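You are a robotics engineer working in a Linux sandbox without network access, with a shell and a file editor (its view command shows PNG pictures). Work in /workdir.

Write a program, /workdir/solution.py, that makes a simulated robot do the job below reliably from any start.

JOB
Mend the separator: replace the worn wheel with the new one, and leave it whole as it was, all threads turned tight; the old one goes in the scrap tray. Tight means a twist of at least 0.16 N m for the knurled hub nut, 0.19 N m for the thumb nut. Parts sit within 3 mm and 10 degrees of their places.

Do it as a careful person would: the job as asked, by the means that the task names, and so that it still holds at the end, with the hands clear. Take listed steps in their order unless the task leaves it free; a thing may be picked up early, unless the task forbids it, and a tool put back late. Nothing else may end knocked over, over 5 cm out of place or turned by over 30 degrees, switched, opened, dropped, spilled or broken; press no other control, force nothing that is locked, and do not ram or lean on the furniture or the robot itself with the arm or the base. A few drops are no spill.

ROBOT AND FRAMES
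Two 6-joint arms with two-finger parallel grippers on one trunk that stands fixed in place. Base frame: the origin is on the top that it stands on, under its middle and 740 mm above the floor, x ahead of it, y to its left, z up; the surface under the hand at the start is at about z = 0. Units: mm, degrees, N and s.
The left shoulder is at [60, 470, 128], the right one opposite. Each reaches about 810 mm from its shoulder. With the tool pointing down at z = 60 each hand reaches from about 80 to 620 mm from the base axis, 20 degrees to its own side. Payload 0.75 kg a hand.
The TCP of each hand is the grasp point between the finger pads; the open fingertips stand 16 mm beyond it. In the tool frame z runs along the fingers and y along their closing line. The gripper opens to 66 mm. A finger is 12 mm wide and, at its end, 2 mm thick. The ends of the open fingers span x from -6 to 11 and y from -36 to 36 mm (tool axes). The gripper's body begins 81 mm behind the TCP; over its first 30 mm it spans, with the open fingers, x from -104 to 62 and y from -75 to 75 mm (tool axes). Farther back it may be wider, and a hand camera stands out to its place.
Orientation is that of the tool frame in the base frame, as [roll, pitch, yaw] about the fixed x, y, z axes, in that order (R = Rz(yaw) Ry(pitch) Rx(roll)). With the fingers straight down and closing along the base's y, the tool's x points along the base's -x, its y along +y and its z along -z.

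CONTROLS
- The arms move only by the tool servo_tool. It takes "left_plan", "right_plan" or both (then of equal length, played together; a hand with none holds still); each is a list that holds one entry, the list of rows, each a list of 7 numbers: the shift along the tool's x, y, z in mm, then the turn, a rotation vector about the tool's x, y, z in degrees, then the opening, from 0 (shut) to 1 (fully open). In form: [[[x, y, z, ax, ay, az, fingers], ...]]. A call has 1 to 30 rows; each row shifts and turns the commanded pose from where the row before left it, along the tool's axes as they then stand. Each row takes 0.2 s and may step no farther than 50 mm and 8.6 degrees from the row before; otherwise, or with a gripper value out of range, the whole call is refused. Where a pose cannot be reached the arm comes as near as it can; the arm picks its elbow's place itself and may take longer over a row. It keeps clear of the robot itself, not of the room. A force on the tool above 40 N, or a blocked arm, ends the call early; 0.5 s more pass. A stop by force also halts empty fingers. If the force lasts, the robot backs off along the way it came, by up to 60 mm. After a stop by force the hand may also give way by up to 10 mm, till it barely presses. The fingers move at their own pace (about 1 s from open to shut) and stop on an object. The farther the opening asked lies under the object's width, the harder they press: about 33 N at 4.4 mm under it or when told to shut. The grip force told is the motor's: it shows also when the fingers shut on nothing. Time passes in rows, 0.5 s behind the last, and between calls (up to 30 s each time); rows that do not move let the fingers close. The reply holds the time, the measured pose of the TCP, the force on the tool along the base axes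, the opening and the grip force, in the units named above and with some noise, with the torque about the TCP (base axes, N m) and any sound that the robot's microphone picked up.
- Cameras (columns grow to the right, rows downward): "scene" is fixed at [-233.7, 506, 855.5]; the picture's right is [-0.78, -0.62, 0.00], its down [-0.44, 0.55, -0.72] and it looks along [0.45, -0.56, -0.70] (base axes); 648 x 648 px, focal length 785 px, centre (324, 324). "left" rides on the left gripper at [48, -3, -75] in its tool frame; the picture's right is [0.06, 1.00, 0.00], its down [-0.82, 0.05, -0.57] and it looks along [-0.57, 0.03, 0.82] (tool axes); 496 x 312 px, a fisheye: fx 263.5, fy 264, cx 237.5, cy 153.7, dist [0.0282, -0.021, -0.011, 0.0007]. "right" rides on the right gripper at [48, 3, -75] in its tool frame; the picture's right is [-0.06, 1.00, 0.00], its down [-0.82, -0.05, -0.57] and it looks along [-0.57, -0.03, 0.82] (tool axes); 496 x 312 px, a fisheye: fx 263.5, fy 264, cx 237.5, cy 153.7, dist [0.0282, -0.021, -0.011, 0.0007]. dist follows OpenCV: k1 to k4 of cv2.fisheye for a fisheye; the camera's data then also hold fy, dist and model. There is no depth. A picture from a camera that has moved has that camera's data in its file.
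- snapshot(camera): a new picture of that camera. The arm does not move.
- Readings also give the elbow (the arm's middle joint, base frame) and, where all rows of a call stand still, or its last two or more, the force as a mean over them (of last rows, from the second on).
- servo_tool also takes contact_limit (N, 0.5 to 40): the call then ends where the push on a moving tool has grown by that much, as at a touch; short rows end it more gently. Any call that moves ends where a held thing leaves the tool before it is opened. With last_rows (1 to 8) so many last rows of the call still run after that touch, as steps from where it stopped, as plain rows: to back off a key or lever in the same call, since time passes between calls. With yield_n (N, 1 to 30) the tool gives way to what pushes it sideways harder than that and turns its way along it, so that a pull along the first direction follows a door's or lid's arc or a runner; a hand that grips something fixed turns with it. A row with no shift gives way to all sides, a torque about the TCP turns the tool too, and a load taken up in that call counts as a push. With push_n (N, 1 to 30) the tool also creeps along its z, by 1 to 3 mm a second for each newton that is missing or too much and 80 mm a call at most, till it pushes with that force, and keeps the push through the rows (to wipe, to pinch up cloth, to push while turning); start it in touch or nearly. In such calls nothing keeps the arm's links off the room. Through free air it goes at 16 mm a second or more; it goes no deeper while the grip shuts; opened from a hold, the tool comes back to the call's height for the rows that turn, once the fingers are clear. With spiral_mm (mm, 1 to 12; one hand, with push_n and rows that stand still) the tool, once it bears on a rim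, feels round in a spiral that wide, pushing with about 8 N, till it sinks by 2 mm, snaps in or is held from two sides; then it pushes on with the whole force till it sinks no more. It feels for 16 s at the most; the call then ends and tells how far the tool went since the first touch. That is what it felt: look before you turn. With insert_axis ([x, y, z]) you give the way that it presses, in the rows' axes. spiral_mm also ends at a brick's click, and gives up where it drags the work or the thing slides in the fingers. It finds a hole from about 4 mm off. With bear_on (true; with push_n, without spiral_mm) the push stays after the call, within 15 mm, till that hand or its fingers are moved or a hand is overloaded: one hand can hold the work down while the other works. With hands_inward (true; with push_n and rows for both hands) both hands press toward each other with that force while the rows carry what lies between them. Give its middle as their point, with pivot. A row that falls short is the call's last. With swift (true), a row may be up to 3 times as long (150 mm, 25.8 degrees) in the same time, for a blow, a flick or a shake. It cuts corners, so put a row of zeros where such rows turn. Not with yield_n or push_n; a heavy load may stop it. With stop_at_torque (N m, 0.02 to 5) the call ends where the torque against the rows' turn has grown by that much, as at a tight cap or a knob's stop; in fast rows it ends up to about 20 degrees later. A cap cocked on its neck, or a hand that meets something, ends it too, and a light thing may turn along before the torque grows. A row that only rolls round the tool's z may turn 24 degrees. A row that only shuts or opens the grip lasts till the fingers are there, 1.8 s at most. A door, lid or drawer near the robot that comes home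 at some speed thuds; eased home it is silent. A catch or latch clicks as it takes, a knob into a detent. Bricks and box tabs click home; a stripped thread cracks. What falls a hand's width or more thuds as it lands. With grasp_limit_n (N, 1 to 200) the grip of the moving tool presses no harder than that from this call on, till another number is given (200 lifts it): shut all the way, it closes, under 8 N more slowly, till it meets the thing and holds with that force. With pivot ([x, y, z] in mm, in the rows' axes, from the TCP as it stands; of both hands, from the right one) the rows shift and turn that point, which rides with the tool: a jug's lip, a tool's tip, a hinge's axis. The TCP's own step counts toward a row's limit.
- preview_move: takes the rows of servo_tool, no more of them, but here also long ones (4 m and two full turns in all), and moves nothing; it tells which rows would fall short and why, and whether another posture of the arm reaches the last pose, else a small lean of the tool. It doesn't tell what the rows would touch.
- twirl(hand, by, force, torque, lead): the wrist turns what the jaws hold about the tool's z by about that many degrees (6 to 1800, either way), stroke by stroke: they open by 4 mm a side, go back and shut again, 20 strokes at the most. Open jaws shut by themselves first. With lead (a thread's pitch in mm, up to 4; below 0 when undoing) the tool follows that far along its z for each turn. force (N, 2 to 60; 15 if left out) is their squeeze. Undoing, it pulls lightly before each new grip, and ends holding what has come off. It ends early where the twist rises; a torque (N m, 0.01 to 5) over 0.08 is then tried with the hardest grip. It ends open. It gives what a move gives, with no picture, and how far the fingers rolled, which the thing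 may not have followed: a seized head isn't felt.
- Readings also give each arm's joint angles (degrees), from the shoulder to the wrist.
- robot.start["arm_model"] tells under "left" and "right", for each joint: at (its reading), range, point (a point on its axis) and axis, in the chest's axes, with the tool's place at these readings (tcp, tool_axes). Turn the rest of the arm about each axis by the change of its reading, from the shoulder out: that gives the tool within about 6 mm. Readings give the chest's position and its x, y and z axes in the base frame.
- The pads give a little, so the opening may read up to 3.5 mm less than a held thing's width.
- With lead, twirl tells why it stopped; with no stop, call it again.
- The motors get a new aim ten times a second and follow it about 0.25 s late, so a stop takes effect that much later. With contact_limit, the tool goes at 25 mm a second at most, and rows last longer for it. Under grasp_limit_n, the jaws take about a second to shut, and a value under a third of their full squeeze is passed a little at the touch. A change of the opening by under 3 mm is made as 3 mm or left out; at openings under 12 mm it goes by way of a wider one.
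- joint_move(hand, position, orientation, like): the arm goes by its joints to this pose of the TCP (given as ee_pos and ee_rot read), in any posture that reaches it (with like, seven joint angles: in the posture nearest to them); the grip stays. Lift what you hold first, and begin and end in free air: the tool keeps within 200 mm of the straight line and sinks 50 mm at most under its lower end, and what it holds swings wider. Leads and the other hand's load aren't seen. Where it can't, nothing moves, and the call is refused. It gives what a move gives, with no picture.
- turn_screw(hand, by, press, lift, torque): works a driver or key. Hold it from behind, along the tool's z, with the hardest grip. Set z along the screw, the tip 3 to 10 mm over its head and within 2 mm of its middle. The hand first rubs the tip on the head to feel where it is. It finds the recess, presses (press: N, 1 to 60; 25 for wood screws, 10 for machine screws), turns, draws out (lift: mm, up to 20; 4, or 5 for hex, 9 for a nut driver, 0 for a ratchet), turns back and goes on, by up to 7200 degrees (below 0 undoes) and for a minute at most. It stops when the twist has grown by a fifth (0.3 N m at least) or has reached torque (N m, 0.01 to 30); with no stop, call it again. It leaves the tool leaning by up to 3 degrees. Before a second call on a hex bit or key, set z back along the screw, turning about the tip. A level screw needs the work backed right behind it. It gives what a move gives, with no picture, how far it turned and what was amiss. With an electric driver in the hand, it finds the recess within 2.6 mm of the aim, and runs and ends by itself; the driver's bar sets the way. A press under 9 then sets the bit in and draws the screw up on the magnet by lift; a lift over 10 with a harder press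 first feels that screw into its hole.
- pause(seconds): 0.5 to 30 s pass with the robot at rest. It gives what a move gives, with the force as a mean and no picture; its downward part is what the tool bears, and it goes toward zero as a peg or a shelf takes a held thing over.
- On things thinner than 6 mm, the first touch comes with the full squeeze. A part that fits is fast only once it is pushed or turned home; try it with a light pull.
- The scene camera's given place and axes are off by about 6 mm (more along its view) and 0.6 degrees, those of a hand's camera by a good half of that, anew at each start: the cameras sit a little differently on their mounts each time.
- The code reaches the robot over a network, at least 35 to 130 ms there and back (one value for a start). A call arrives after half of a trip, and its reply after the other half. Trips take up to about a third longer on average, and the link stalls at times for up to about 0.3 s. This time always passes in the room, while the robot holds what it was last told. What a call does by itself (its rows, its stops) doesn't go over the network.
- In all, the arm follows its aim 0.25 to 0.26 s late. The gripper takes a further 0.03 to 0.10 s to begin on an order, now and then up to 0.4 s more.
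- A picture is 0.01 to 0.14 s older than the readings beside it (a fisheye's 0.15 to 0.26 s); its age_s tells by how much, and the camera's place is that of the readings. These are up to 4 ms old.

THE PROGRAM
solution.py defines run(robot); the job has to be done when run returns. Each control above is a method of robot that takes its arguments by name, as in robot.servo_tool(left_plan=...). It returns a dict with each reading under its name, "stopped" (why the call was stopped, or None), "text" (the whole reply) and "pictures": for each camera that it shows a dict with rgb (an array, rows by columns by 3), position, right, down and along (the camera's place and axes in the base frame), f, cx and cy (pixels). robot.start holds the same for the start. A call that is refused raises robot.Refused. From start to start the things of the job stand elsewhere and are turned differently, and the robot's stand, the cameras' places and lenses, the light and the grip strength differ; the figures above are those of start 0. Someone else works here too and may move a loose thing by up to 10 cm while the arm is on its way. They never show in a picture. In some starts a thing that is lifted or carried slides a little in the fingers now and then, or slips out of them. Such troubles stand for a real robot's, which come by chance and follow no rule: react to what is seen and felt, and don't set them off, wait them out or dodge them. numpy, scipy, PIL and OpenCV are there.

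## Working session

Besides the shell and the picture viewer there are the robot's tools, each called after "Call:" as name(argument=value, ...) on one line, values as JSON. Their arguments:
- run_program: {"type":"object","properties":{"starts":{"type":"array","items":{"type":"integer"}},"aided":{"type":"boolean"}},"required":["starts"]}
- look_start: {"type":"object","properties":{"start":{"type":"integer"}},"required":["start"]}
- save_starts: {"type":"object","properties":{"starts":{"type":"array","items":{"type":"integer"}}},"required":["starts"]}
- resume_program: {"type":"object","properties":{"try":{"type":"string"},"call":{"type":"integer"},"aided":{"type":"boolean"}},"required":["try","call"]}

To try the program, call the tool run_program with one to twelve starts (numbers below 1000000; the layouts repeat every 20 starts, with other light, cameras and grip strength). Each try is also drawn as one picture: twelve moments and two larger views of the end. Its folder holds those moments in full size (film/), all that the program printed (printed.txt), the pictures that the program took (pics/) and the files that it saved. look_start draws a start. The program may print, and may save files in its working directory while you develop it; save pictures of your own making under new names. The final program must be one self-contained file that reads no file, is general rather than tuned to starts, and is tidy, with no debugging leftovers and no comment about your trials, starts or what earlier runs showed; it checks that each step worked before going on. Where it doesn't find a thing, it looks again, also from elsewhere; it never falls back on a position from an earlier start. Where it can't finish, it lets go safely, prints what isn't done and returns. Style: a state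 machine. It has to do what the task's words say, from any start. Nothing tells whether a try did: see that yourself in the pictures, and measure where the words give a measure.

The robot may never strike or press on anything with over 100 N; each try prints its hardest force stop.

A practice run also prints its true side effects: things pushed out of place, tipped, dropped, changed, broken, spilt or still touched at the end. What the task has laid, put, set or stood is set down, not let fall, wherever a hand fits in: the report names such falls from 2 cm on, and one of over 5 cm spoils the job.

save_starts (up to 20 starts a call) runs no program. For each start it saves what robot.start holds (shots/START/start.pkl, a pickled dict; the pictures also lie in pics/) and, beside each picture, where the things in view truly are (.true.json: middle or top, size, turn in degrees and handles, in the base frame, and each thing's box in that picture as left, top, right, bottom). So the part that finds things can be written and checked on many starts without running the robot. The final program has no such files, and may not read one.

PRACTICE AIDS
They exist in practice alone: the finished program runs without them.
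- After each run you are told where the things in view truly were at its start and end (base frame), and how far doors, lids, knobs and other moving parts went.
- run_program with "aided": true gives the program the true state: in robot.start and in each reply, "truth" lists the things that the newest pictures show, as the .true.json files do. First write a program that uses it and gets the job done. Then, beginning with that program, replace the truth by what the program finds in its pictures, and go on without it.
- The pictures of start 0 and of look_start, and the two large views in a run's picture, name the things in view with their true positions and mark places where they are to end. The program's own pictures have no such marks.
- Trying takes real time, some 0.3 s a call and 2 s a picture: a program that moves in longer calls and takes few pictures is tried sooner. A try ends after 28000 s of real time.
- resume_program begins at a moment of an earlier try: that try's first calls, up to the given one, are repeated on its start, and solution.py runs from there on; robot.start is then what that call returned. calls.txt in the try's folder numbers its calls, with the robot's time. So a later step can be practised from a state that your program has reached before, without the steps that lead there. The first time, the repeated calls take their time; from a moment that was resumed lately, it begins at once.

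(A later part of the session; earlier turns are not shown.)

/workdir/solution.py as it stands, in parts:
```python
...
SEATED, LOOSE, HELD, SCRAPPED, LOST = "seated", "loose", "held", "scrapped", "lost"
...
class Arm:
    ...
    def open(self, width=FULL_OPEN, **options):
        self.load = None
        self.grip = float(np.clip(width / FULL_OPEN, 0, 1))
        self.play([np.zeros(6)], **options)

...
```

```bash
cd /workdir && cat src/h_job.py dev/trace.py dev/hooks.py dev/build.py
```

```text
# --------------------------------------------------------------------------------------- job

THREAD_TURNS = 6.0                          # a nut leaves its thread after about so many turns
STROKE = 2 * WRIST_LIMIT
TWIST_MARGIN = 0.10                         # nuts are turned this much tighter than they must be
MOST_TROUBLES, MOST_STEPS = 14, 150


class Job:
    """The state machine. Each state is a method, and returns the next one, or None at the end."""

    def __init__(self, robot):
        self.robot, self.bench = robot, Bench(robot)
        self.arm, self.part = self.bench.left, None     # the arm at work, and the part in question
        self.drags = []                     # the wrist's own friction, as read in free turns
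        self.inspected = False

    def run(self):
        state, troubles = self.survey, 0
        for _ in range(MOST_STEPS):
            try:
                state = state()
            except (Trouble, self.robot.Refused) as trouble:
                print(f"{state.__name__}: {trouble}")
                troubles += 1
                state = self.recover
            if state is None or troubles > MOST_TROUBLES:
                break
        self.finish()

    # states

    def survey(self):
        """Calibrate the cameras; find the separator, the scrap tray and the new wheel."""
        bench = self.bench
        for arm in (bench.left, bench.right):
            if not arm.find_fingers(self.robot.start["pictures"][arm.side]):
                bench.withdraw(arm)
                if not arm.find_fingers():
                    raise Trouble(f"the {arm.side} camera doesn't see its fingers")
        bench.find_separator()
        return self.choose

    def choose(self):
        """Pick the next step from where the parts are."""
        bench = self.bench
        if bench.site is None:
            return self.survey
        for part in (bench.tray, *bench.parts):
            if part.where == LOST:
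                self.part = part
                return self.find
        self.arm = bench.left
        if bench.wheel.where == LOOSE and bench.wheel.where != SEATED and bench.worn.where == SEATED:
            if not bench.left.reaches(bench.wheel.grasp(bench.wheel.pose, -60, HOVER), 120):
                bench.ready(bench.right)
        if bench.worn.where == SEATED:
            self.part = next(part for part in bench.parts[::-1] if part.where == SEATED)
            return self.unscrew if self.part.pitch else self.lift_off
        if bench.worn.where != SCRAPPED:
            self.part = bench.worn
            return self.fetch
        for self.part in (bench.wheel, *bench.stack):
            if self.part.where != SEATED:
                return self.fetch
            if self.part.pitch and not self.part.tight:
                return self.screw_down
        return self.inspect

    def find(self):
        """Look for a thing whose place isn't known: on its seat, if it was there, or on the table."""
        bench, part = self.bench, self.part
        if part.pose is not None and norm(part.pose[:2, 3] - bench.seat(part)[:2, 3]) < 25:
            view = bench.look_at(bench.left, bench.seat(part)[:3, 3], max(part.peg + 55, 165))
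            for rise in (0.0, THREAD_TURNS * part.pitch):
                seen = bench.see_seated(view, part, rise)
                if seen is not None and abs(seen - rise) < 2.5:
                    part.where, part.pose = SEATED, shifted(bench.seat(part), (0, 0, rise))
                    return self.choose
        bench.locate(part)
        return self.choose

    def unscrew(self):
        """Turn a nut back, stroke by stroke, till a light pull lifts it."""
        bench, arm, part = self.bench, self.arm, self.part
        seat, rise = bench.seat(part), THREAD_TURNS * part.pitch
        part.tight = False
        self.approach(part.pose, arm.bearing(seat[:3, 3]) - WRIST_LIMIT)
        for _ in range(13):
            self.regrip(-WRIST_LIMIT)
            arm.roll(STROKE)
            if arm.moment[2] > -0.2:
                self.follow_thread(STROKE)
            if part.pose[2, 3] > seat[2, 3] + 0.85 * rise and self.comes_free():
                return self.draw_off
        raise Trouble(f"the {part.name} doesn't come off")

    def lift_off(self):
        """Take hold of a part that only rests on its seat."""
        part = self.part
        yaw = yaw_of(part.pose) + part.turns[0]
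        self.approach(part.pose, yaw)
        self.arm.settle(part.grasp(part.pose, yaw))
        self.close_on_part()
        return self.draw_off

    def draw_off(self):
        """Draw the gripped part up, clear of its stud or spindle."""
        bench, arm, part = self.bench, self.arm, self.part
        self.take_up()
        above = part.grasp(shifted(bench.seat(part), (0, 0, part.peg + 10 - part.seat[2, 3])), yaw_of(arm.pose))
        arm.move(above, step=5, contact_limit=18)
        if arm.stopped:
            raise Trouble(f"the {part.name} sticks")
        return self.scrap if part is bench.worn else self.park

    def park(self):
        """Stand the held part on a free spot of the table."""
        bench, arm, part = self.bench, self.arm, self.part
        spot = bench.free_spot(arm)
        if not self.set_down(spot):
            bench.unknown.append((Shape().drum(part.shape.radius, 0, 25), spot))
            return self.park
        return self.choose

    def scrap(self):
        """Set the worn wheel down in the scrap tray."""
        bench, arm, part, tray = self.bench, self.arm, self.part, self.bench.tray
        view = bench.look_at(arm, tray.pose[:3, 3], 175, aside=-170)
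        tray.pose = bench.sight(arm, view, tray, tray.pose, 20)
        if tray.pose is None:
            tray.where = LOST
            bench.locate(tray)
        spot = shifted(tray.pose, (0, 0, TRAY_FLOOR))
        yaw = bench.grasp_for(arm, part, spot, yaw_of(spot) + np.array(ANY_TURN))
        if yaw is None:
            raise Trouble("the hand has no room at the scrap tray")
        if not self.set_down(upright(spot[:3, 3], yaw - yaw_of(arm.pose) + yaw_of(arm.load_pose))):
            return self.scrap
        if part.where == LOOSE:
            view = bench.look_at(arm, tray.pose[:3, 3], 175)
            seen = bench.sight(arm, view, tray, tray.pose, 20)
            if seen is None:
                tray.where = LOST
            elif (np.abs(carry(inverse(seen), part.pose[:3, 3])[:2]) < (32, 47)).all():
                part.where = SCRAPPED
        return self.choose

    def fetch(self):
        """Look at a part from just above, and pick it up."""
        bench, part = self.bench, self.part
        arm, yaw = bench.left, bench.fitting_grasp(part, part.pose)
        direct = yaw is not None
        for other in () if direct else (bench.left, bench.right):
            arm = other
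            yaws = arm.bearing(part.pose[:3, 3]) + np.array(ANY_TURN)
            yaw = bench.grasp_for(arm, part, part.pose, yaws, 14)
            yaw = bench.grasp_for(arm, part, part.pose, yaws, 3) if yaw is None else yaw
            if yaw is not None:
                break
        if yaw is None:
            raise Trouble(f"no hand gets at the {part.name}")
        self.arm = bench.ready(arm)
        arm.grip = (part.width + 16) / FULL_OPEN
        bench.travel(arm, part.grasp(part.pose, yaw, HOVER), rest=2)
        seen = bench.sight(arm, arm.view(), part, part.pose, 22)
        if seen is None:
            part.where = LOST
            return self.choose
        change, part.pose = difference(seen, part.pose), seen
        if norm(change[:2]) > 8 or abs(change[5]) > 8:
            return self.fetch
        yaw += change[5] if part.period else 0
        arm.grip = (part.width + 12) / FULL_OPEN
        arm.move(part.grasp(seen, yaw, 20))
        arm.lower(part.grasp(seen, yaw), 0, limit=9)
        if arm.place[2] > seen[2, 3] + part.hold + 4:
            part.where = LOST
            raise Trouble(f"the fingers met something above the {part.name}")
        arm.settle(part.grasp(seen, yaw))
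        self.close_on_part()
        self.take_up()
        arm.move(shifted(arm.pose, (0, 0, 30)), step=12)
        if not direct:
            return self.park
        return self.scrap if part is bench.worn else self.put_on

    def put_on(self):
        """Thread the held part over its stud or spindle, and lower it as far as it goes."""
        bench, arm, part = self.bench, self.arm, self.part
        seat = bench.seat(part)
        hand = arm.bearing(seat[:3, 3]) + WRIST_LIMIT if part.pitch else yaw_of(seat)
        yaw = yaw_of(seat) if part.period else hand - yaw_of(arm.pose) + yaw_of(arm.load_pose)

        def tool(height):
            return upright((*seat[:2, 3], height), yaw) @ inverse(arm.offset)

        bench.travel(arm, tool(part.peg + 16), rest=1)
        slid, tipped = bench.see_grip(arm)
        if slid > 5 or tipped > 5 or (part.pitch and norm(arm.offset[:2, 3]) > 2.2):
            print(f"the {part.name} sits badly in the fingers")
            return self.park
        floor = seat[2, 3] + THREAD_TURNS * part.pitch
        arm.move(tool(part.peg + 3), step=8)
        arm.settle(tool(part.peg + 2.5), within=0.5)
        arm.lower(tool(floor - 3), tool(floor + 1.5)[2, 3])
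        if arm.load_pose[2, 3] > part.peg - 1.2:
            arm.play([np.zeros(6)] * 2, push_n=8, spiral_mm=3)
            arm.lower(tool(floor - 3), tool(floor + 1.5)[2, 3])
        if part.pitch:
            return self.start_thread
        if part is bench.wheel and arm.load_pose[2, 3] > floor + 2:
            self.find_pin(floor)
        if arm.load_pose[2, 3] > floor + 2:
            raise Trouble(f"the {part.name} stops {arm.load_pose[2, 3] - floor:.1f} mm above its seat")
        self.let_go(seat)
        return self.check_seated

    def start_thread(self):
        """Give a nut its first turn under a light push, and try it with a pull."""
        arm, part = self.arm, self.part
        arm.nudge((0, 0, -3))
        arm.roll(-WRIST_LIMIT - arm.wrist(arm.pose), step=16, pressing=True, stop_at_torque=0.15)
        cocked = arm.stopped
        if cocked:
            arm.roll(WRIST_LIMIT - arm.wrist(arm.pose), step=16)
        else:
            arm.nudge((0, 0, 2))
        if self.comes_free():
            raise Trouble(f"the {part.name} hasn't taken its thread")
        part.where, arm.load = SEATED, None
        part.pose = shifted(self.bench.seat(part), (0, 0, (THREAD_TURNS - 0.9) * part.pitch))
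        return self.screw_down

    def screw_down(self):
        """Run a nut down with a light grip till the twist rises; then turn it tight."""
        arm, part = self.arm, self.part
        if norm(arm.place - part.grasp(part.pose, 0)[:3, 3]) > 8:
            self.approach(part.pose, arm.bearing(part.pose[:3, 3]) + WRIST_LIMIT)
        for _ in range(11):
            self.regrip(WRIST_LIMIT, force=14)
            arm.roll(-STROKE, step=20, stop_at_torque=0.1)
            self.follow_thread(arm.wrist(arm.pose) - WRIST_LIMIT)
            if (arm.stopped or arm.moment[2] > self.drag() + 0.1) and self.tighten():
                part.tight = True
                self.let_go(self.bench.seat(part))
                return self.check_seated
        raise Trouble(f"the {part.name} doesn't get tight")

    def check_seated(self):
        """See from above that the part just put on sits on its seat."""
        bench, part = self.bench, self.part
        rise = bench.see_seated(self.arm.view(), part)
        if rise is None or abs(rise) > 2.5:
            rise = bench.see_seated(bench.look_at(self.arm, part.pose[:3, 3], 185), part)
        if rise is None or abs(rise) > 2.5:
            print(f"the {part.name} isn't seen on its seat")
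            return self.unscrew if part.pitch else self.lift_off
        return self.choose

    def inspect(self):
        """A last look at the whole: the separator, and the worn wheel in the tray."""
        bench, arm = self.bench, self.arm
        view = bench.look_at(arm, bench.site[:3, 3] - (20, 0, 0), 195)
        for part in bench.stack[2:]:
            rise = bench.see_seated(view, part)
            if rise is None or abs(rise) > 3:
                print(f"the {part.name} can't be made out on its seat")
        view = bench.look_at(arm, bench.tray.pose[:3, 3], 175)
        if bench.sight(arm, view, bench.worn, bench.worn.pose, 45) is None:
            bench.worn.where = LOST
            return self.choose
        self.inspected = True
        return None

    def recover(self):
        """After a trouble: go straight up, and carry on with what the hand still holds."""
        arm = self.arm
        if not arm.load and arm.grip == 0:
            arm.open(arm.opening + 12, grasp_limit_n=200)
        above = arm.within_reach(np.r_[arm.place[:2], max(arm.place[2], min(arm.place[2] + 70, 175))])
        arm.move(hand_down(above, yaw_of(arm.pose)), step=6)
        if not arm.load:
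            return self.choose
        self.part = arm.load
        return self.park

    def finish(self):
        """Set down what is still held, take the hands clear, and tell what isn't done."""
        bench = self.bench
        for arm in (bench.left, bench.right):
            try:
                if arm.load:
                    self.arm, self.part = arm, arm.load
                    self.park()
                if not arm.load and arm.grip == 0:
                    arm.open(arm.opening + 12)
                bench.withdraw(arm)
            except (Trouble, self.robot.Refused) as trouble:
                print(f"finish: {trouble}")
        undone = [] if bench.worn.where == SCRAPPED else ["the worn wheel isn't in the scrap tray"]
        for part in (bench.wheel, *bench.stack):
            if part.where != SEATED:
                undone.append(f"the {part.name} isn't on its seat")
            elif part.pitch and not part.tight and bench.worn.where != SEATED:
                undone.append(f"the {part.name} isn't tight")
        print("Not done: " + "; ".join(undone) + "." if undone else "The separator is mended.")

    # moves that several states share

    def approach(self, placed, yaw):
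        """Bring the open fingers down round the part on its seat."""
        arm, part = self.arm, self.part
        arm.grip = (part.width + 12) / FULL_OPEN
        self.bench.travel(arm, part.grasp(placed, yaw, 22))
        arm.lower(part.grasp(placed, yaw), 0, limit=10)
        if arm.place[2] > placed[2, 3] + part.hold + 4:
            raise Trouble(f"the fingers met something above the {part.name}")

    def close_on_part(self, force=200):
        self.arm.shut(force)
        if not self.arm.grips(self.part):
            self.part.where, self.part.tight = LOST, False
            raise Trouble(f"the fingers missed the {self.part.name}")

    def take_up(self):
        """Note that the gripped part now goes with the hand."""
        arm, part = self.arm, self.part
        arm.load, part.where = part, HELD
        arm.offset = inverse(part.grasp(part.pose, yaw_of(arm.pose))) @ part.pose

    def let_go(self, seat):
        arm, part = self.arm, self.part
        arm.open(part.width + 12, grasp_limit_n=200)
        part.where, part.pose = SEATED, seat
        arm.move(part.grasp(seat, yaw_of(arm.pose), 40), step=15, rest=1)

    def set_down(self, spot):
        """Lower the held part onto a spot, let go and look at it. False if something is in the way."""
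        bench, arm, part = self.bench, self.arm, self.part

        def tool(above):
            return shifted(spot, (0, 0, above)) @ inverse(arm.offset)

        bench.travel(arm, tool(32 if spot[2, 3] > 1 else 20), rest=1)
        if bench.see_grip(arm)[1] > 12:
            arm.offset = inverse(part.grasp(arm.load_pose, yaw_of(arm.pose))) @ upright(
                arm.load_pose[:3, 3], yaw_of(arm.load_pose))
        arm.lower(tool(-9), tool(3)[2, 3])
        if arm.load_pose[2, 3] > spot[2, 3] + 9:
            arm.move(tool(50), step=12)
            return False
        placed = arm.load_pose
        arm.open(part.width + 14)
        part.where, part.pose = LOOSE, upright((*placed[:2, 3], spot[2, 3]), yaw_of(placed))
        arm.move(part.grasp(part.pose, yaw_of(arm.pose), HOVER), step=15, rest=1)
        seen = bench.sight(arm, arm.view(), part, part.pose, 15)
        if seen is None:
            part.where = LOST
        else:
            part.pose = seen
        return True

    def regrip(self, wrist, force=200):
        """Let go of the nut, turn the wrist to this angle, and take the nut again."""
        arm, part = self.arm, self.part
        if arm.grip == 0:
            arm.open(part.width + 11)
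        turn = wrist - arm.wrist(arm.pose)
        if abs(turn) > 5:
            arm.roll(turn)
        if abs(turn) > 90:
            self.drags.append(-arm.moment[2] * np.sign(turn))
        arm.settle(part.grasp(part.pose, yaw_of(arm.pose)), within=1.2, height=1.5, tries=4)
        self.close_on_part(force)

    def drag(self):
        return max(float(np.mean(self.drags)), 0.03) if self.drags else 0.08

    def follow_thread(self, turn):
        """Note how far a nut has risen, or sunk, by a turn."""
        part = self.part
        floor = part.seat[2, 3]
        part.pose = part.pose.copy()
        part.pose[2, 3] = np.clip(part.pose[2, 3] + part.pitch * turn / 360, floor,
                                  floor + THREAD_TURNS * part.pitch)

    def comes_free(self):
        """Pull lightly at the gripped nut; whether it came up."""
        arm = self.arm
        start, pulled = arm.place[2], 0.0
        for pull in (4.5, 2.0, 2.0, 2.0):
            arm.nudge((0, 0, pull))
            pulled += pull
            if arm.place[2] > start + 2.5:
                return True
            if arm.force[2] < -10:
                break
        arm.nudge((0, 0, -pulled), step=6)
        return False

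    def find_pin(self, floor):
        """Turn the wheel to and fro on the drive pin, under a light push, till it sinks over it."""
        arm = self.arm
        arm.nudge((0, 0, -3))
        for turn in (5, -10, 17, -24):
            arm.roll(turn, step=1.5, pressing=True)
            if arm.load_pose[2, 3] < PIN_TOP - 1.2:
                break
        arm.lower(shifted(arm.pose, (0, 0, floor - 3 - arm.load_pose[2, 3])), 0)

    def tighten(self):
        """Turn the nut in small steps with the full grip; whether the twist reached its goal."""
        arm, part = self.arm, self.part
        goal = part.twist + TWIST_MARGIN + self.drag()
        self.regrip(arm.wrist(arm.pose) if arm.wrist(arm.pose) > -40 else 60)
        turned = 0.0
        while turned < 110:
            step = float(np.clip((goal - arm.moment[2]) / 0.025, 2.5, 8))
            arm.roll(-step, step=4, rest=2)
            turned += step
            if arm.moment[2] > goal:
                arm.play([np.zeros(6)] * 3)
                if arm.moment[2] > goal - 0.03:
                    return True
        return False


def run(robot):
    Job(robot).run()

# ---- dev tracing
def _fmt(a): return np.array2string(np.asarray(a),precision=1,suppress_small=True,separator=',').replace(' ','')
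def _truth(robot,part):
    key={'hub nut':'knurled hub nut'}.get(part.name,'thumb nut' if 'thumb' in part.name else part.name)
    return ' '.join(f"T{_fmt(t['centre'][:2])}z{t['foot_top_z'][0]:.0f}y{t['yaw']:.0f}t{t['tilt']}" for t in (robot.truth or []) if t['name']==key and 'centre' in t)
def _state(job):
    b=job.bench
    return dict(site=b.site,parts=[(p.where,p.pose,p.tight) for p in (*b.parts,b.tray)],drags=job.drags,arm=job.arm.side,part=job.part and job.part.name,
        arms={a.side:dict({k:getattr(a,k) for k in('values','covariance','calibrated','grip','offset','command','joints','opening','force','moment')},load=a.load and a.load.name) for a in(b.left,b.right)})
def _restore(job,s):
    b=job.bench; b.site=s['site']; job.drags=s['drags']; names={p.name:p for p in (*b.parts,b.tray)}
    for p,v in zip((*b.parts,b.tray),s['parts']): p.where,p.pose,p.tight=v
    for a in(b.left,b.right):
        a.__dict__.update(s['arms'][a.side]); a.load=names.get(a.load)
    job.arm=getattr(b,s['arm']); job.part=names.get(s['part'])
STATES='survey find unscrew lift_off draw_off park scrap fetch put_on start_thread screw_down check_seated inspect recover finish'.split()
def _wrap_state(name):
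    f=getattr(Job,name)
    def g(self):
        r=self.robot
        print(f'== {name} [{self.part and self.part.name}] call {r.n} t {r.t:.0f}',flush=True)
        os.makedirs('states',exist_ok=True); pickle.dump((name,_state(self)),open(f'states/{r.n}_{name}.pkl','wb'))
        return f(self)
    g.__name__=name; setattr(Job,name,g)
for _n in dir(Job):
    if _n in STATES or _n in globals().get('MORE_STATES',()): _wrap_state(_n)
def _after(cls,name,say):
    f=getattr(cls,name)
    def g(self,*a,**k):
        out=f(self,*a,**k); s=say(self,out,*a,**k)
        if s: print('   '+s,flush=True)
        return out
    setattr(cls,name,g)
_last={}
def _fit_say(v,out,shape,guess,spread,*a,**k):
    _last['fit']=f'sup {out[1]:.2f} d{_fmt(difference(out[0],guess))}'; _last.setdefault('all',[]).append(_last['fit']); _last['v']=(v,shape,out[0])
def _pic(tag,robot):
    if 'v' in _last:
        v,shape,P=_last.pop('v'); os.makedirs('seen',exist_ok=True); cv2.imwrite(f'seen/{robot.n:03}_{tag}.jpg',overlay(v.picture,v.lens,v.near([(shape,P)]))[...,::-1])
    return ' | '.join(_last.pop('all',[]))
_after(View,'fit',_fit_say)
_after(Bench,'sight',lambda b,out,arm,view,part,guess,reach,*a,**k:f"sight {arm.side} {part.name} -> {None if out is None else _fmt(np.r_[out[:3,3],yaw_of(out)])} {_truth(b.robot,part)} {_pic('sight',b.robot)}")
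_after(Bench,'see_seated',lambda b,out,view,part,*a,**k:f"seated {part.name} -> {out} {_truth(b.robot,part)} {_pic('seated',b.robot)}")
_after(Bench,'see_grip',lambda b,out,arm:f"grip {_fmt(out)} off {_fmt(arm.offset[:3,3])} at {_fmt(np.r_[arm.load_pose[:3,3],yaw_of(arm.load_pose)])} {_truth(b.robot,arm.load)} {_pic('grip',b.robot)}")
_after(Bench,'calibrate',lambda b,out,arm,guess:f"calibrate {arm.side} {out} {_fmt(arm.values)} {_truth(b.robot,b.guard)}")
def _rd(a):
    T=a.pose; s=f"[{a.robot.n}] tcp {_fmt(T[:3,3])} w {a.wrist(T):.0f} op {a.opening} F {_fmt(a.force)} Mz {a.moment[2]:.2f}"
    if a.load: s+=f' load {_fmt(a.load_pose[:3,3])}'
    return s+(' STOP' if a.stopped else '')
_after(Arm,'lower',lambda a,out,t,*x,**k:f"lower {_rd(a)} err {_fmt(difference(a.pose,t))}")
_after(Arm,'nudge',lambda a,out,s,*x,**k:f"nudge {_fmt(s)} {_rd(a)}")
_after(Arm,'roll',lambda a,out,s,*x,**k:f"roll {s:.0f} {_rd(a)}" if a.grip==0 else None)
_after(Arm,'shut',lambda a,out,*x,**k:f"shut {_rd(a)} sq {a.robot.last[a.side+'_finger_force']}")
_after(Arm,'settle',lambda a,out,t,within=.7,*x,**k:f"settle [{a.robot.n}] err {_fmt(difference(a.pose,t))}" if within<1 else None)
_after(Arm,'play',lambda a,out,*x,**k:f"spiral {_rd(a)}" if 'spiral_mm' in k else None)
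def run(robot):
    robot=Recorder(robot); resume=globals().get('RESUME')
    if resume:
        folder,n,name=resume; now=robot.start; robot.start=pickle.load(open(f'/workdir/runs/{folder}/start.pkl','rb')); robot.n=n
    pickle.dump(robot.start,open('start.pkl','wb'))
    job=Job(robot)
    if resume:
        _restore(job,pickle.load(open(f'/workdir/runs/{folder}/states/{n}_{name}.pkl','rb'))[1]); job.survey=getattr(job,name)
    job.run(); print('drags',_fmt(np.array(job.drags)*100),'END t',robot.t,'cpu',round(time.process_time()))

# ---- dev hooks
import pickle, os, time, sys
np.set_printoptions(precision=2,suppress=True,linewidth=200)
class Recorder:
    def __init__(s,robot):
        s.robot=robot; s.start=robot.start; s.Refused=robot.Refused; s.n=0; s.f=open('log.pkl','wb'); pickle.dump(('start',{},robot.start),s.f); s.truth=robot.start.get('truth'); s.t=0; s.last=robot.start
    def __getattr__(s,name):
        def call(**kw):
            r=getattr(s.robot,name)(**kw); s.n+=1; pickle.dump((name,kw,r),s.f); s.f.flush()
            if r.get('truth'): s.truth=r['truth']
            if 't' in r: s.t=r['t']; s.last=r
            extra=[l for l in r['text'].split('\n') if not l.startswith(('left_','right_','chest','t:','taken','stops so far','left joints allow','right joints allow'))]
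            if extra and not (r['stopped'] and 'asked' in r['stopped']): print('   [%d %s]'%(s.n,name),(r['stopped'] or ' | '.join(extra))[:300])
            return r
        return call
def overlay(picture,lens,things,scale=2):
    img=cv2.resize((255*np.clip(picture.rgb/230,0,1)**.8).astype(np.uint8),None,fx=scale,fy=scale,interpolation=cv2.INTER_CUBIC)
    for i in range(len(things)):
        for p in seen_edges(picture,lens,things,i)[1]:
            cv2.circle(img,tuple(np.round(((p+.5)*scale-.5)*16).astype(int)),14,[(0,255,0),(255,0,255),(255,255,0),(0,255,255)][i%4],-1,cv2.LINE_AA,4)
    return img
def save_img(name,img): cv2.imwrite(name,img[...,::-1])
def read_log(path):
    out=[]
    with open(path,'rb') as f:
        while True:
            try: out.append(pickle.load(f))
            except EOFError: return out
import sys,glob
files=sorted(glob.glob('/workdir/src/*.py'))
lib=''.join(open(f).read() for f in files)
open('/workdir/dev/lib.py','w').write(lib+open('/workdir/dev/hooks.py').read())
if len(sys.argv)>1 and sys.argv[1]=='lib': sys.exit()
out=lib
if len(sys.argv)>1: out+=open('/workdir/dev/hooks.py').read()+''.join(open(f).read() for f in sys.argv[1:])
open('/workdir/solution.py','w').write(out.rstrip()+'\n')
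```

```bash
cd /workdir && python3 - <<'E'
import re
p='src/h_job.py'; s=open(p).read()
s=s.replace("""        self.inspected = False
""","").replace("""        self.inspected = True
""","")
s=s.replace("if bench.wheel.where == LOOSE and bench.wheel.where != SEATED and bench.worn.where == SEATED:","if bench.wheel.where == LOOSE and bench.guard.where == SEATED:")
open(p,'w').write(s)
E
python3 dev/build.py dev/trace.py && python3 -c "import ast;ast.parse(open('solution.py').read())"
```

```text
(no output)
```

Call:
run_program(starts=[0,4,15], aided=true)

```text
start 0: the program ran to its end; ended at 1863 s after 778 calls; force stops 0; side effects: none; picture: runs/010_start0/film.png
truly, at the start (base frame, mm): new wheel middle [160.0, -38.0, 11.0], turned -178.0 degrees; spacer collar middle [280.0, 60.0, 78.0], turned -90.0 degrees; wheel guard middle [280.0, 60.0, 125.0], turned -90.0 degrees; thumb nut middle [280.0, 112.0, 125.0], turned -90.0 degrees; thumb nut middle [280.0, 8.0, 125.0], turned -90.0 degrees; worn wheel middle [280.0, 60.0, 61.0], turned -90.0 degrees; scrap tray top [290.0, 320.0, 3.0], turned -90.0 degrees; scrap tray middle [290.0, 320.0, 15.0], turned -90.0 degrees; leaflet middle [493.0, 24.0, 133.0], turned -87.0 degrees
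truly, at the end (base frame, mm): new wheel middle [160.0, -38.0, 11.0], turned -178.0 degrees; spacer collar middle [81.0, 262.0, 6.0], turned -91.0 degrees; wheel guard middle [121.0, 181.0, 13.0], turned -135.0 degrees; knurled hub nut middle [182.0, 299.0, 8.0], turned -78.0 degrees; thumb nut middle [161.0, 101.0, 8.0], turned -150.0 degrees; thumb nut middle [161.0, 39.0, 8.0], turned -143.0 degrees; worn wheel middle [291.0, 321.0, 15.0], turned -22.0 degrees; scrap tray top [290.0, 320.0, 3.0], turned -90.0 degrees; scrap tray middle [290.0, 320.0, 15.0], turned -90.0 degrees
 call 743 t 1769
   [744 servo_tool] the right upper arm leant on something, up to 10 N | hardest press of base, trunk or arm so far: 47 N
== find [scrap tray] call 744 t 1770
   [745 servo_tool] the right upper arm leant on something, up to 8 N | hardest press of base, trunk or arm so far: 47 N
   [746 servo_tool] hardest press of base, trunk or arm so far: 47 N
   [749 servo_tool] hardest press of base, trunk or arm so far: 47 N
   [751 servo_tool] hardest press of base, trunk or arm so far: 47 N
   [753 servo_tool] hardest press of base, trunk or arm so far: 47 N
   [755 servo_tool] hardest press of base, trunk or arm so far: 47 N
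   sight left scrap tray -> None T[290.,320.]z0y-90t0 sup 0.32 d[1.1,0.6,0.1,0.2,-0.1,2.6]
   [757 servo_tool] hardest press of base, trunk or arm so far: 47 N
   [759 servo_tool] hardest press of base, trunk or arm so far: 47 N
   [761 servo_tool] hardest press of base, trunk or arm so far: 47 N
   [763 servo_tool] hardest press of base, trunk or arm so far: 47 N
   [764 servo_tool] hardest press of base, trunk or arm so far: 47 N
   [766 servo_tool] hardest press of base, trunk or arm so far: 47 N
   [767 servo_tool] hardest press of base, trunk or arm so far: 47 N
   sight left scrap tray -> None T[290.,320.]z0y-90t0 sup 0.25 d[-1.3,0.6,-0.1,-0.,-0.,2.3]
   [769 servo_tool] hardest press of base, trunk or arm so far: 47 N
   [770 servo_tool] hardest press of base, trunk or arm so far: 47 N
   [772 servo_tool] hardest press of base, trunk or arm so far: 47 N
   [774 servo_tool] hardest press of base, trunk or arm so far: 47 N
   [776 servo_tool] stopped in row 6 (right hand): the arm was blocked (upper arm on something outside); the commanded pose is now the measured one
find: stopped in row 6 (right hand): the arm was blocked (upper arm on something outside); the commanded pose is now the measured one
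== finish [scrap tray] call 776 t 1860
   [777 servo_tool] the right upper arm leant on something, up to 6 N | hardest press of base, trunk or arm so far: 47 N
   [778 servo_tool] the right upper arm leant on something, up to 4 N | hardest press of base, trunk or arm so far: 47 N
Not done: the worn wheel isn't in the scrap tray; the new wheel isn't on its seat; the spacer collar isn't on its seat; the hub nut isn't on its seat; the wheel guard isn't on its seat; the right thumb nut isn't on its seat; the left thumb nut isn't on its seat.
drags [-1.,2.,2.,0.,4.,-1.,2.,2.,1.,0.,4.,0.,2.,-2.,2.,8.,0.,2.,-2.] END t 1862.8 cpu 656

start 4: the program ran to its end; ended at 1786 s after 726 calls; force stops 0; side effects: none; picture: runs/010_start4/film.png
truly, at the start (base frame, mm): new wheel middle [315.0, -177.0, 11.0], turned -176.0 degrees; wheel guard middle [330.0, 60.0, 125.0], turned -90.0 degrees; thumb nut middle [330.0, 112.0, 125.0], turned -90.0 degrees; thumb nut middle [330.0, 8.0, 125.0], turned -90.0 degrees; worn wheel middle [330.0, 60.0, 61.0], turned -90.0 degrees; scrap tray top [340.0, 320.0, 3.0], turned -90.0 degrees; scrap tray middle [340.0, 320.0, 15.0], turned -90.0 degrees; leaflet middle [558.0, 136.0, 133.0], turned -101.0 degrees
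truly, at the end (base frame, mm): new wheel middle [315.0, -177.0, 11.0], turned -176.0 degrees; spacer collar middle [232.0, -39.0, 6.0], turned 134.0 degrees; wheel guard middle [151.0, 60.0, 13.0], turned -46.0 degrees; knurled hub nut middle [228.0, 221.0, 8.0], turned -62.0 degrees; thumb nut middle [211.0, 102.0, 8.0], turned -157.0 degrees; thumb nut middle [211.0, 158.0, 8.0], turned -141.0 degrees; worn wheel middle [342.0, 316.0, 15.0], turned -23.0 degrees; scrap tray top [340.0, 320.0, 3.0], turned -90.0 degrees; scrap tray middle [340.0, 320.0, 15.0], turned -90.0 degrees; grip housing middle [390.0, 730.0, 53.0], turned -90.0 degrees; leaflet middle [558.0, 136.0, 133.0], turned -101.0 degrees
mething outside); the commanded pose is now the measured one
find: stopped in row 7 (right hand): the arm was blocked (upper arm on something outside); the commanded pose is now the measured one
== recover [scrap tray] call 693 t 1698
   [694 servo_tool] the right upper arm leant on something, up to 5 N | hardest press of base, trunk or arm so far: 44 N
== find [scrap tray] call 694 t 1699
   [695 servo_tool] hardest press of base, trunk or arm so far: 44 N
   [696 servo_tool] hardest press of base, trunk or arm so far: 44 N
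   [699 servo_tool] hardest press of base, trunk or arm so far: 44 N
   [701 servo_tool] hardest press of base, trunk or arm so far: 44 N
   [703 servo_tool] hardest press of base, trunk or arm so far: 44 N
   [705 servo_tool] hardest press of base, trunk or arm so far: 44 N
   [707 servo_tool] hardest press of base, trunk or arm so far: 44 N
   [709 servo_tool] hardest press of base, trunk or arm so far: 44 N
   [711 servo_tool] hardest press of base, trunk or arm so far: 44 N
   [712 servo_tool] hardest press of base, trunk or arm so far: 44 N
   [714 servo_tool] hardest press of base, trunk or arm so far: 44 N
   [715 servo_tool] hardest press of base, trunk or arm so far: 44 N
   sight left scrap tray -> None T[340.,320.]z0y-90t0 sup 0.29 d[-0.,-0.3,-0.1,0.,-0.,0.8]
   [717 servo_tool] hardest press of base, trunk or arm so far: 44 N
   [718 servo_tool] hardest press of base, trunk or arm so far: 44 N
   [720 servo_tool] hardest press of base, trunk or arm so far: 44 N
   [722 servo_tool] hardest press of base, trunk or arm so far: 44 N
   [724 servo_tool] stopped in row 6 (right hand): the arm was blocked (upper arm on something outside); the commanded pose is now the measured one
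find: stopped in row 6 (right hand): the arm was blocked (upper arm on something outside); the commanded pose is now the measured one
== finish [scrap tray] call 724 t 1783
   [725 servo_tool] the right upper arm leant on something, up to 9 N | hardest press of base, trunk or arm so far: 44 N
   [726 servo_tool] the right upper arm leant on something, up to 6 N | hardest press of base, trunk or arm so far: 44 N
Not done: the worn wheel isn't in the scrap tray; the new wheel isn't on its seat; the spacer collar isn't on its seat; the hub nut isn't on its seat; the wheel guard isn't on its seat; the right thumb nut isn't on its seat; the left thumb nut isn't on its seat.
drags [3.,1.,3.,4.,2.,4.,3.,2.,5.,-1.,2.,-1.,3.,-1.,3.,0.,2.,2.] END t 1785.9 cpu 670

start 15: the program ran to its end; ended at 1594 s after 803 calls; force stops 0; side effects: none; picture: runs/010_start15/film.png
truly, at the start (base frame, mm): new wheel middle [243.0, 193.0, 11.0], turned -20.0 degrees; wheel guard middle [230.0, 60.0, 125.0], turned -90.0 degrees; thumb nut middle [230.0, 112.0, 125.0], turned -90.0 degrees; thumb nut middle [230.0, 8.0, 125.0], turned -90.0 degrees; worn wheel middle [230.0, 60.0, 61.0], turned -90.0 degrees; scrap tray top [240.0, 320.0, 3.0], turned -90.0 degrees; scrap tray middle [240.0, 320.0, 15.0], turned -90.0 degrees; grip housing middle [290.0, 730.0, 53.0], turned -90.0 degrees; leaflet middle [507.0, 68.0, 133.0], turned -88.0 degrees; clamp ring middle [185.0, 710.0, 7.0], turned -90.0 degrees
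truly, at the end (base frame, mm): new wheel middle [243.0, 193.0, 11.0], turned -20.0 degrees; spacer collar middle [230.0, 60.0, 78.0], turned -90.0 degrees; wheel guard middle [55.0, 221.0, 13.0], turned -92.0 degrees; knurled hub nut middle [75.0, 11.0, 15.0], turned -150.0 degrees; thumb nut middle [111.0, 122.0, 8.0], turned 124.0 degrees; thumb nut middle [130.0, 184.0, 8.0], turned 82.0 degrees; worn wheel middle [230.0, 60.0, 61.0], turned -90.0 degrees; scrap tray top [240.0, 320.0, 3.0], turned -90.0 degrees; scrap tray middle [240.0, 320.0, 15.0], turned -90.0 degrees; grip housing middle [290.0, 730.0, 53.0], turned -90.0 degrees; leaflet middle [507.0, 68.0, 133.0], turned -88.0 degrees
 far: 42 N
   [768 servo_tool] hardest press of base, trunk or arm so far: 42 N
   [770 servo_tool] hardest press of base, trunk or arm so far: 42 N
   [772 servo_tool] hardest press of base, trunk or arm so far: 42 N
   [774 servo_tool] hardest press of base, trunk or arm so far: 42 N
   [776 servo_tool] hardest press of base, trunk or arm so far: 42 N
   [778 servo_tool] hardest press of base, trunk or arm so far: 42 N
   [780 servo_tool] hardest press of base, trunk or arm so far: 42 N
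   [781 servo_tool] hardest press of base, trunk or arm so far: 42 N
   [783 servo_tool] hardest press of base, trunk or arm so far: 42 N
   [785 servo_tool] hardest press of base, trunk or arm so far: 42 N
   [786 servo_tool] hardest press of base, trunk or arm so far: 42 N
   sight left hub nut -> None T[75.,11.]z-6y-150t90 sup 0.00 d[0.,0.,0.,0.,0.,0.]
   [788 servo_tool] hardest press of base, trunk or arm so far: 42 N
   sight left hub nut -> None T[75.,11.]z-6y-150t90 sup 0.42 d[6.,0.6,0.2,-0.,0.1,0.]
   [790 servo_tool] hardest press of base, trunk or arm so far: 42 N
   [791 servo_tool] hardest press of base, trunk or arm so far: 42 N
   [793 servo_tool] hardest press of base, trunk or arm so far: 42 N
   [794 servo_tool] hardest press of base, trunk or arm so far: 42 N
   sight left hub nut -> None T[75.,11.]z-6y-150t90 
   [796 servo_tool] hardest press of base, trunk or arm so far: 42 N
   sight left hub nut -> None T[75.,11.]z-6y-150t90 sup 0.00 d[0.,0.,0.,0.,0.,0.]
   [798 servo_tool] hardest press of base, trunk or arm so far: 42 N
   [799 servo_tool] hardest press of base, trunk or arm so far: 42 N
   [801 servo_tool] stopped in row 4 (right hand): the arm was blocked (upper arm on something outside); the commanded pose is now the measured one
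find: stopped in row 4 (right hand): the arm was blocked (upper arm on something outside); the commanded pose is now the measured one
== finish [hub nut] call 801 t 1591
   [802 servo_tool] the right upper arm leant on something, up to 10 N | hardest press of base, trunk or arm so far: 42 N
   [803 servo_tool] the right upper arm leant on something, up to 5 N | hardest press of base, trunk or arm so far: 42 N
Not done: the worn wheel isn't in the scrap tray; the new wheel isn't on its seat; the hub nut isn't on its seat; the wheel guard isn't on its seat; the right thumb nut isn't on its seat; the left thumb nut isn't on its seat.
drags [3.,-1.,1.,-3.,0.,3.,2.,4.,7.,4.,1.,1.,1.,5.,-2.,5.,-5.,-2.] END t 1594.1 cpu 276
```

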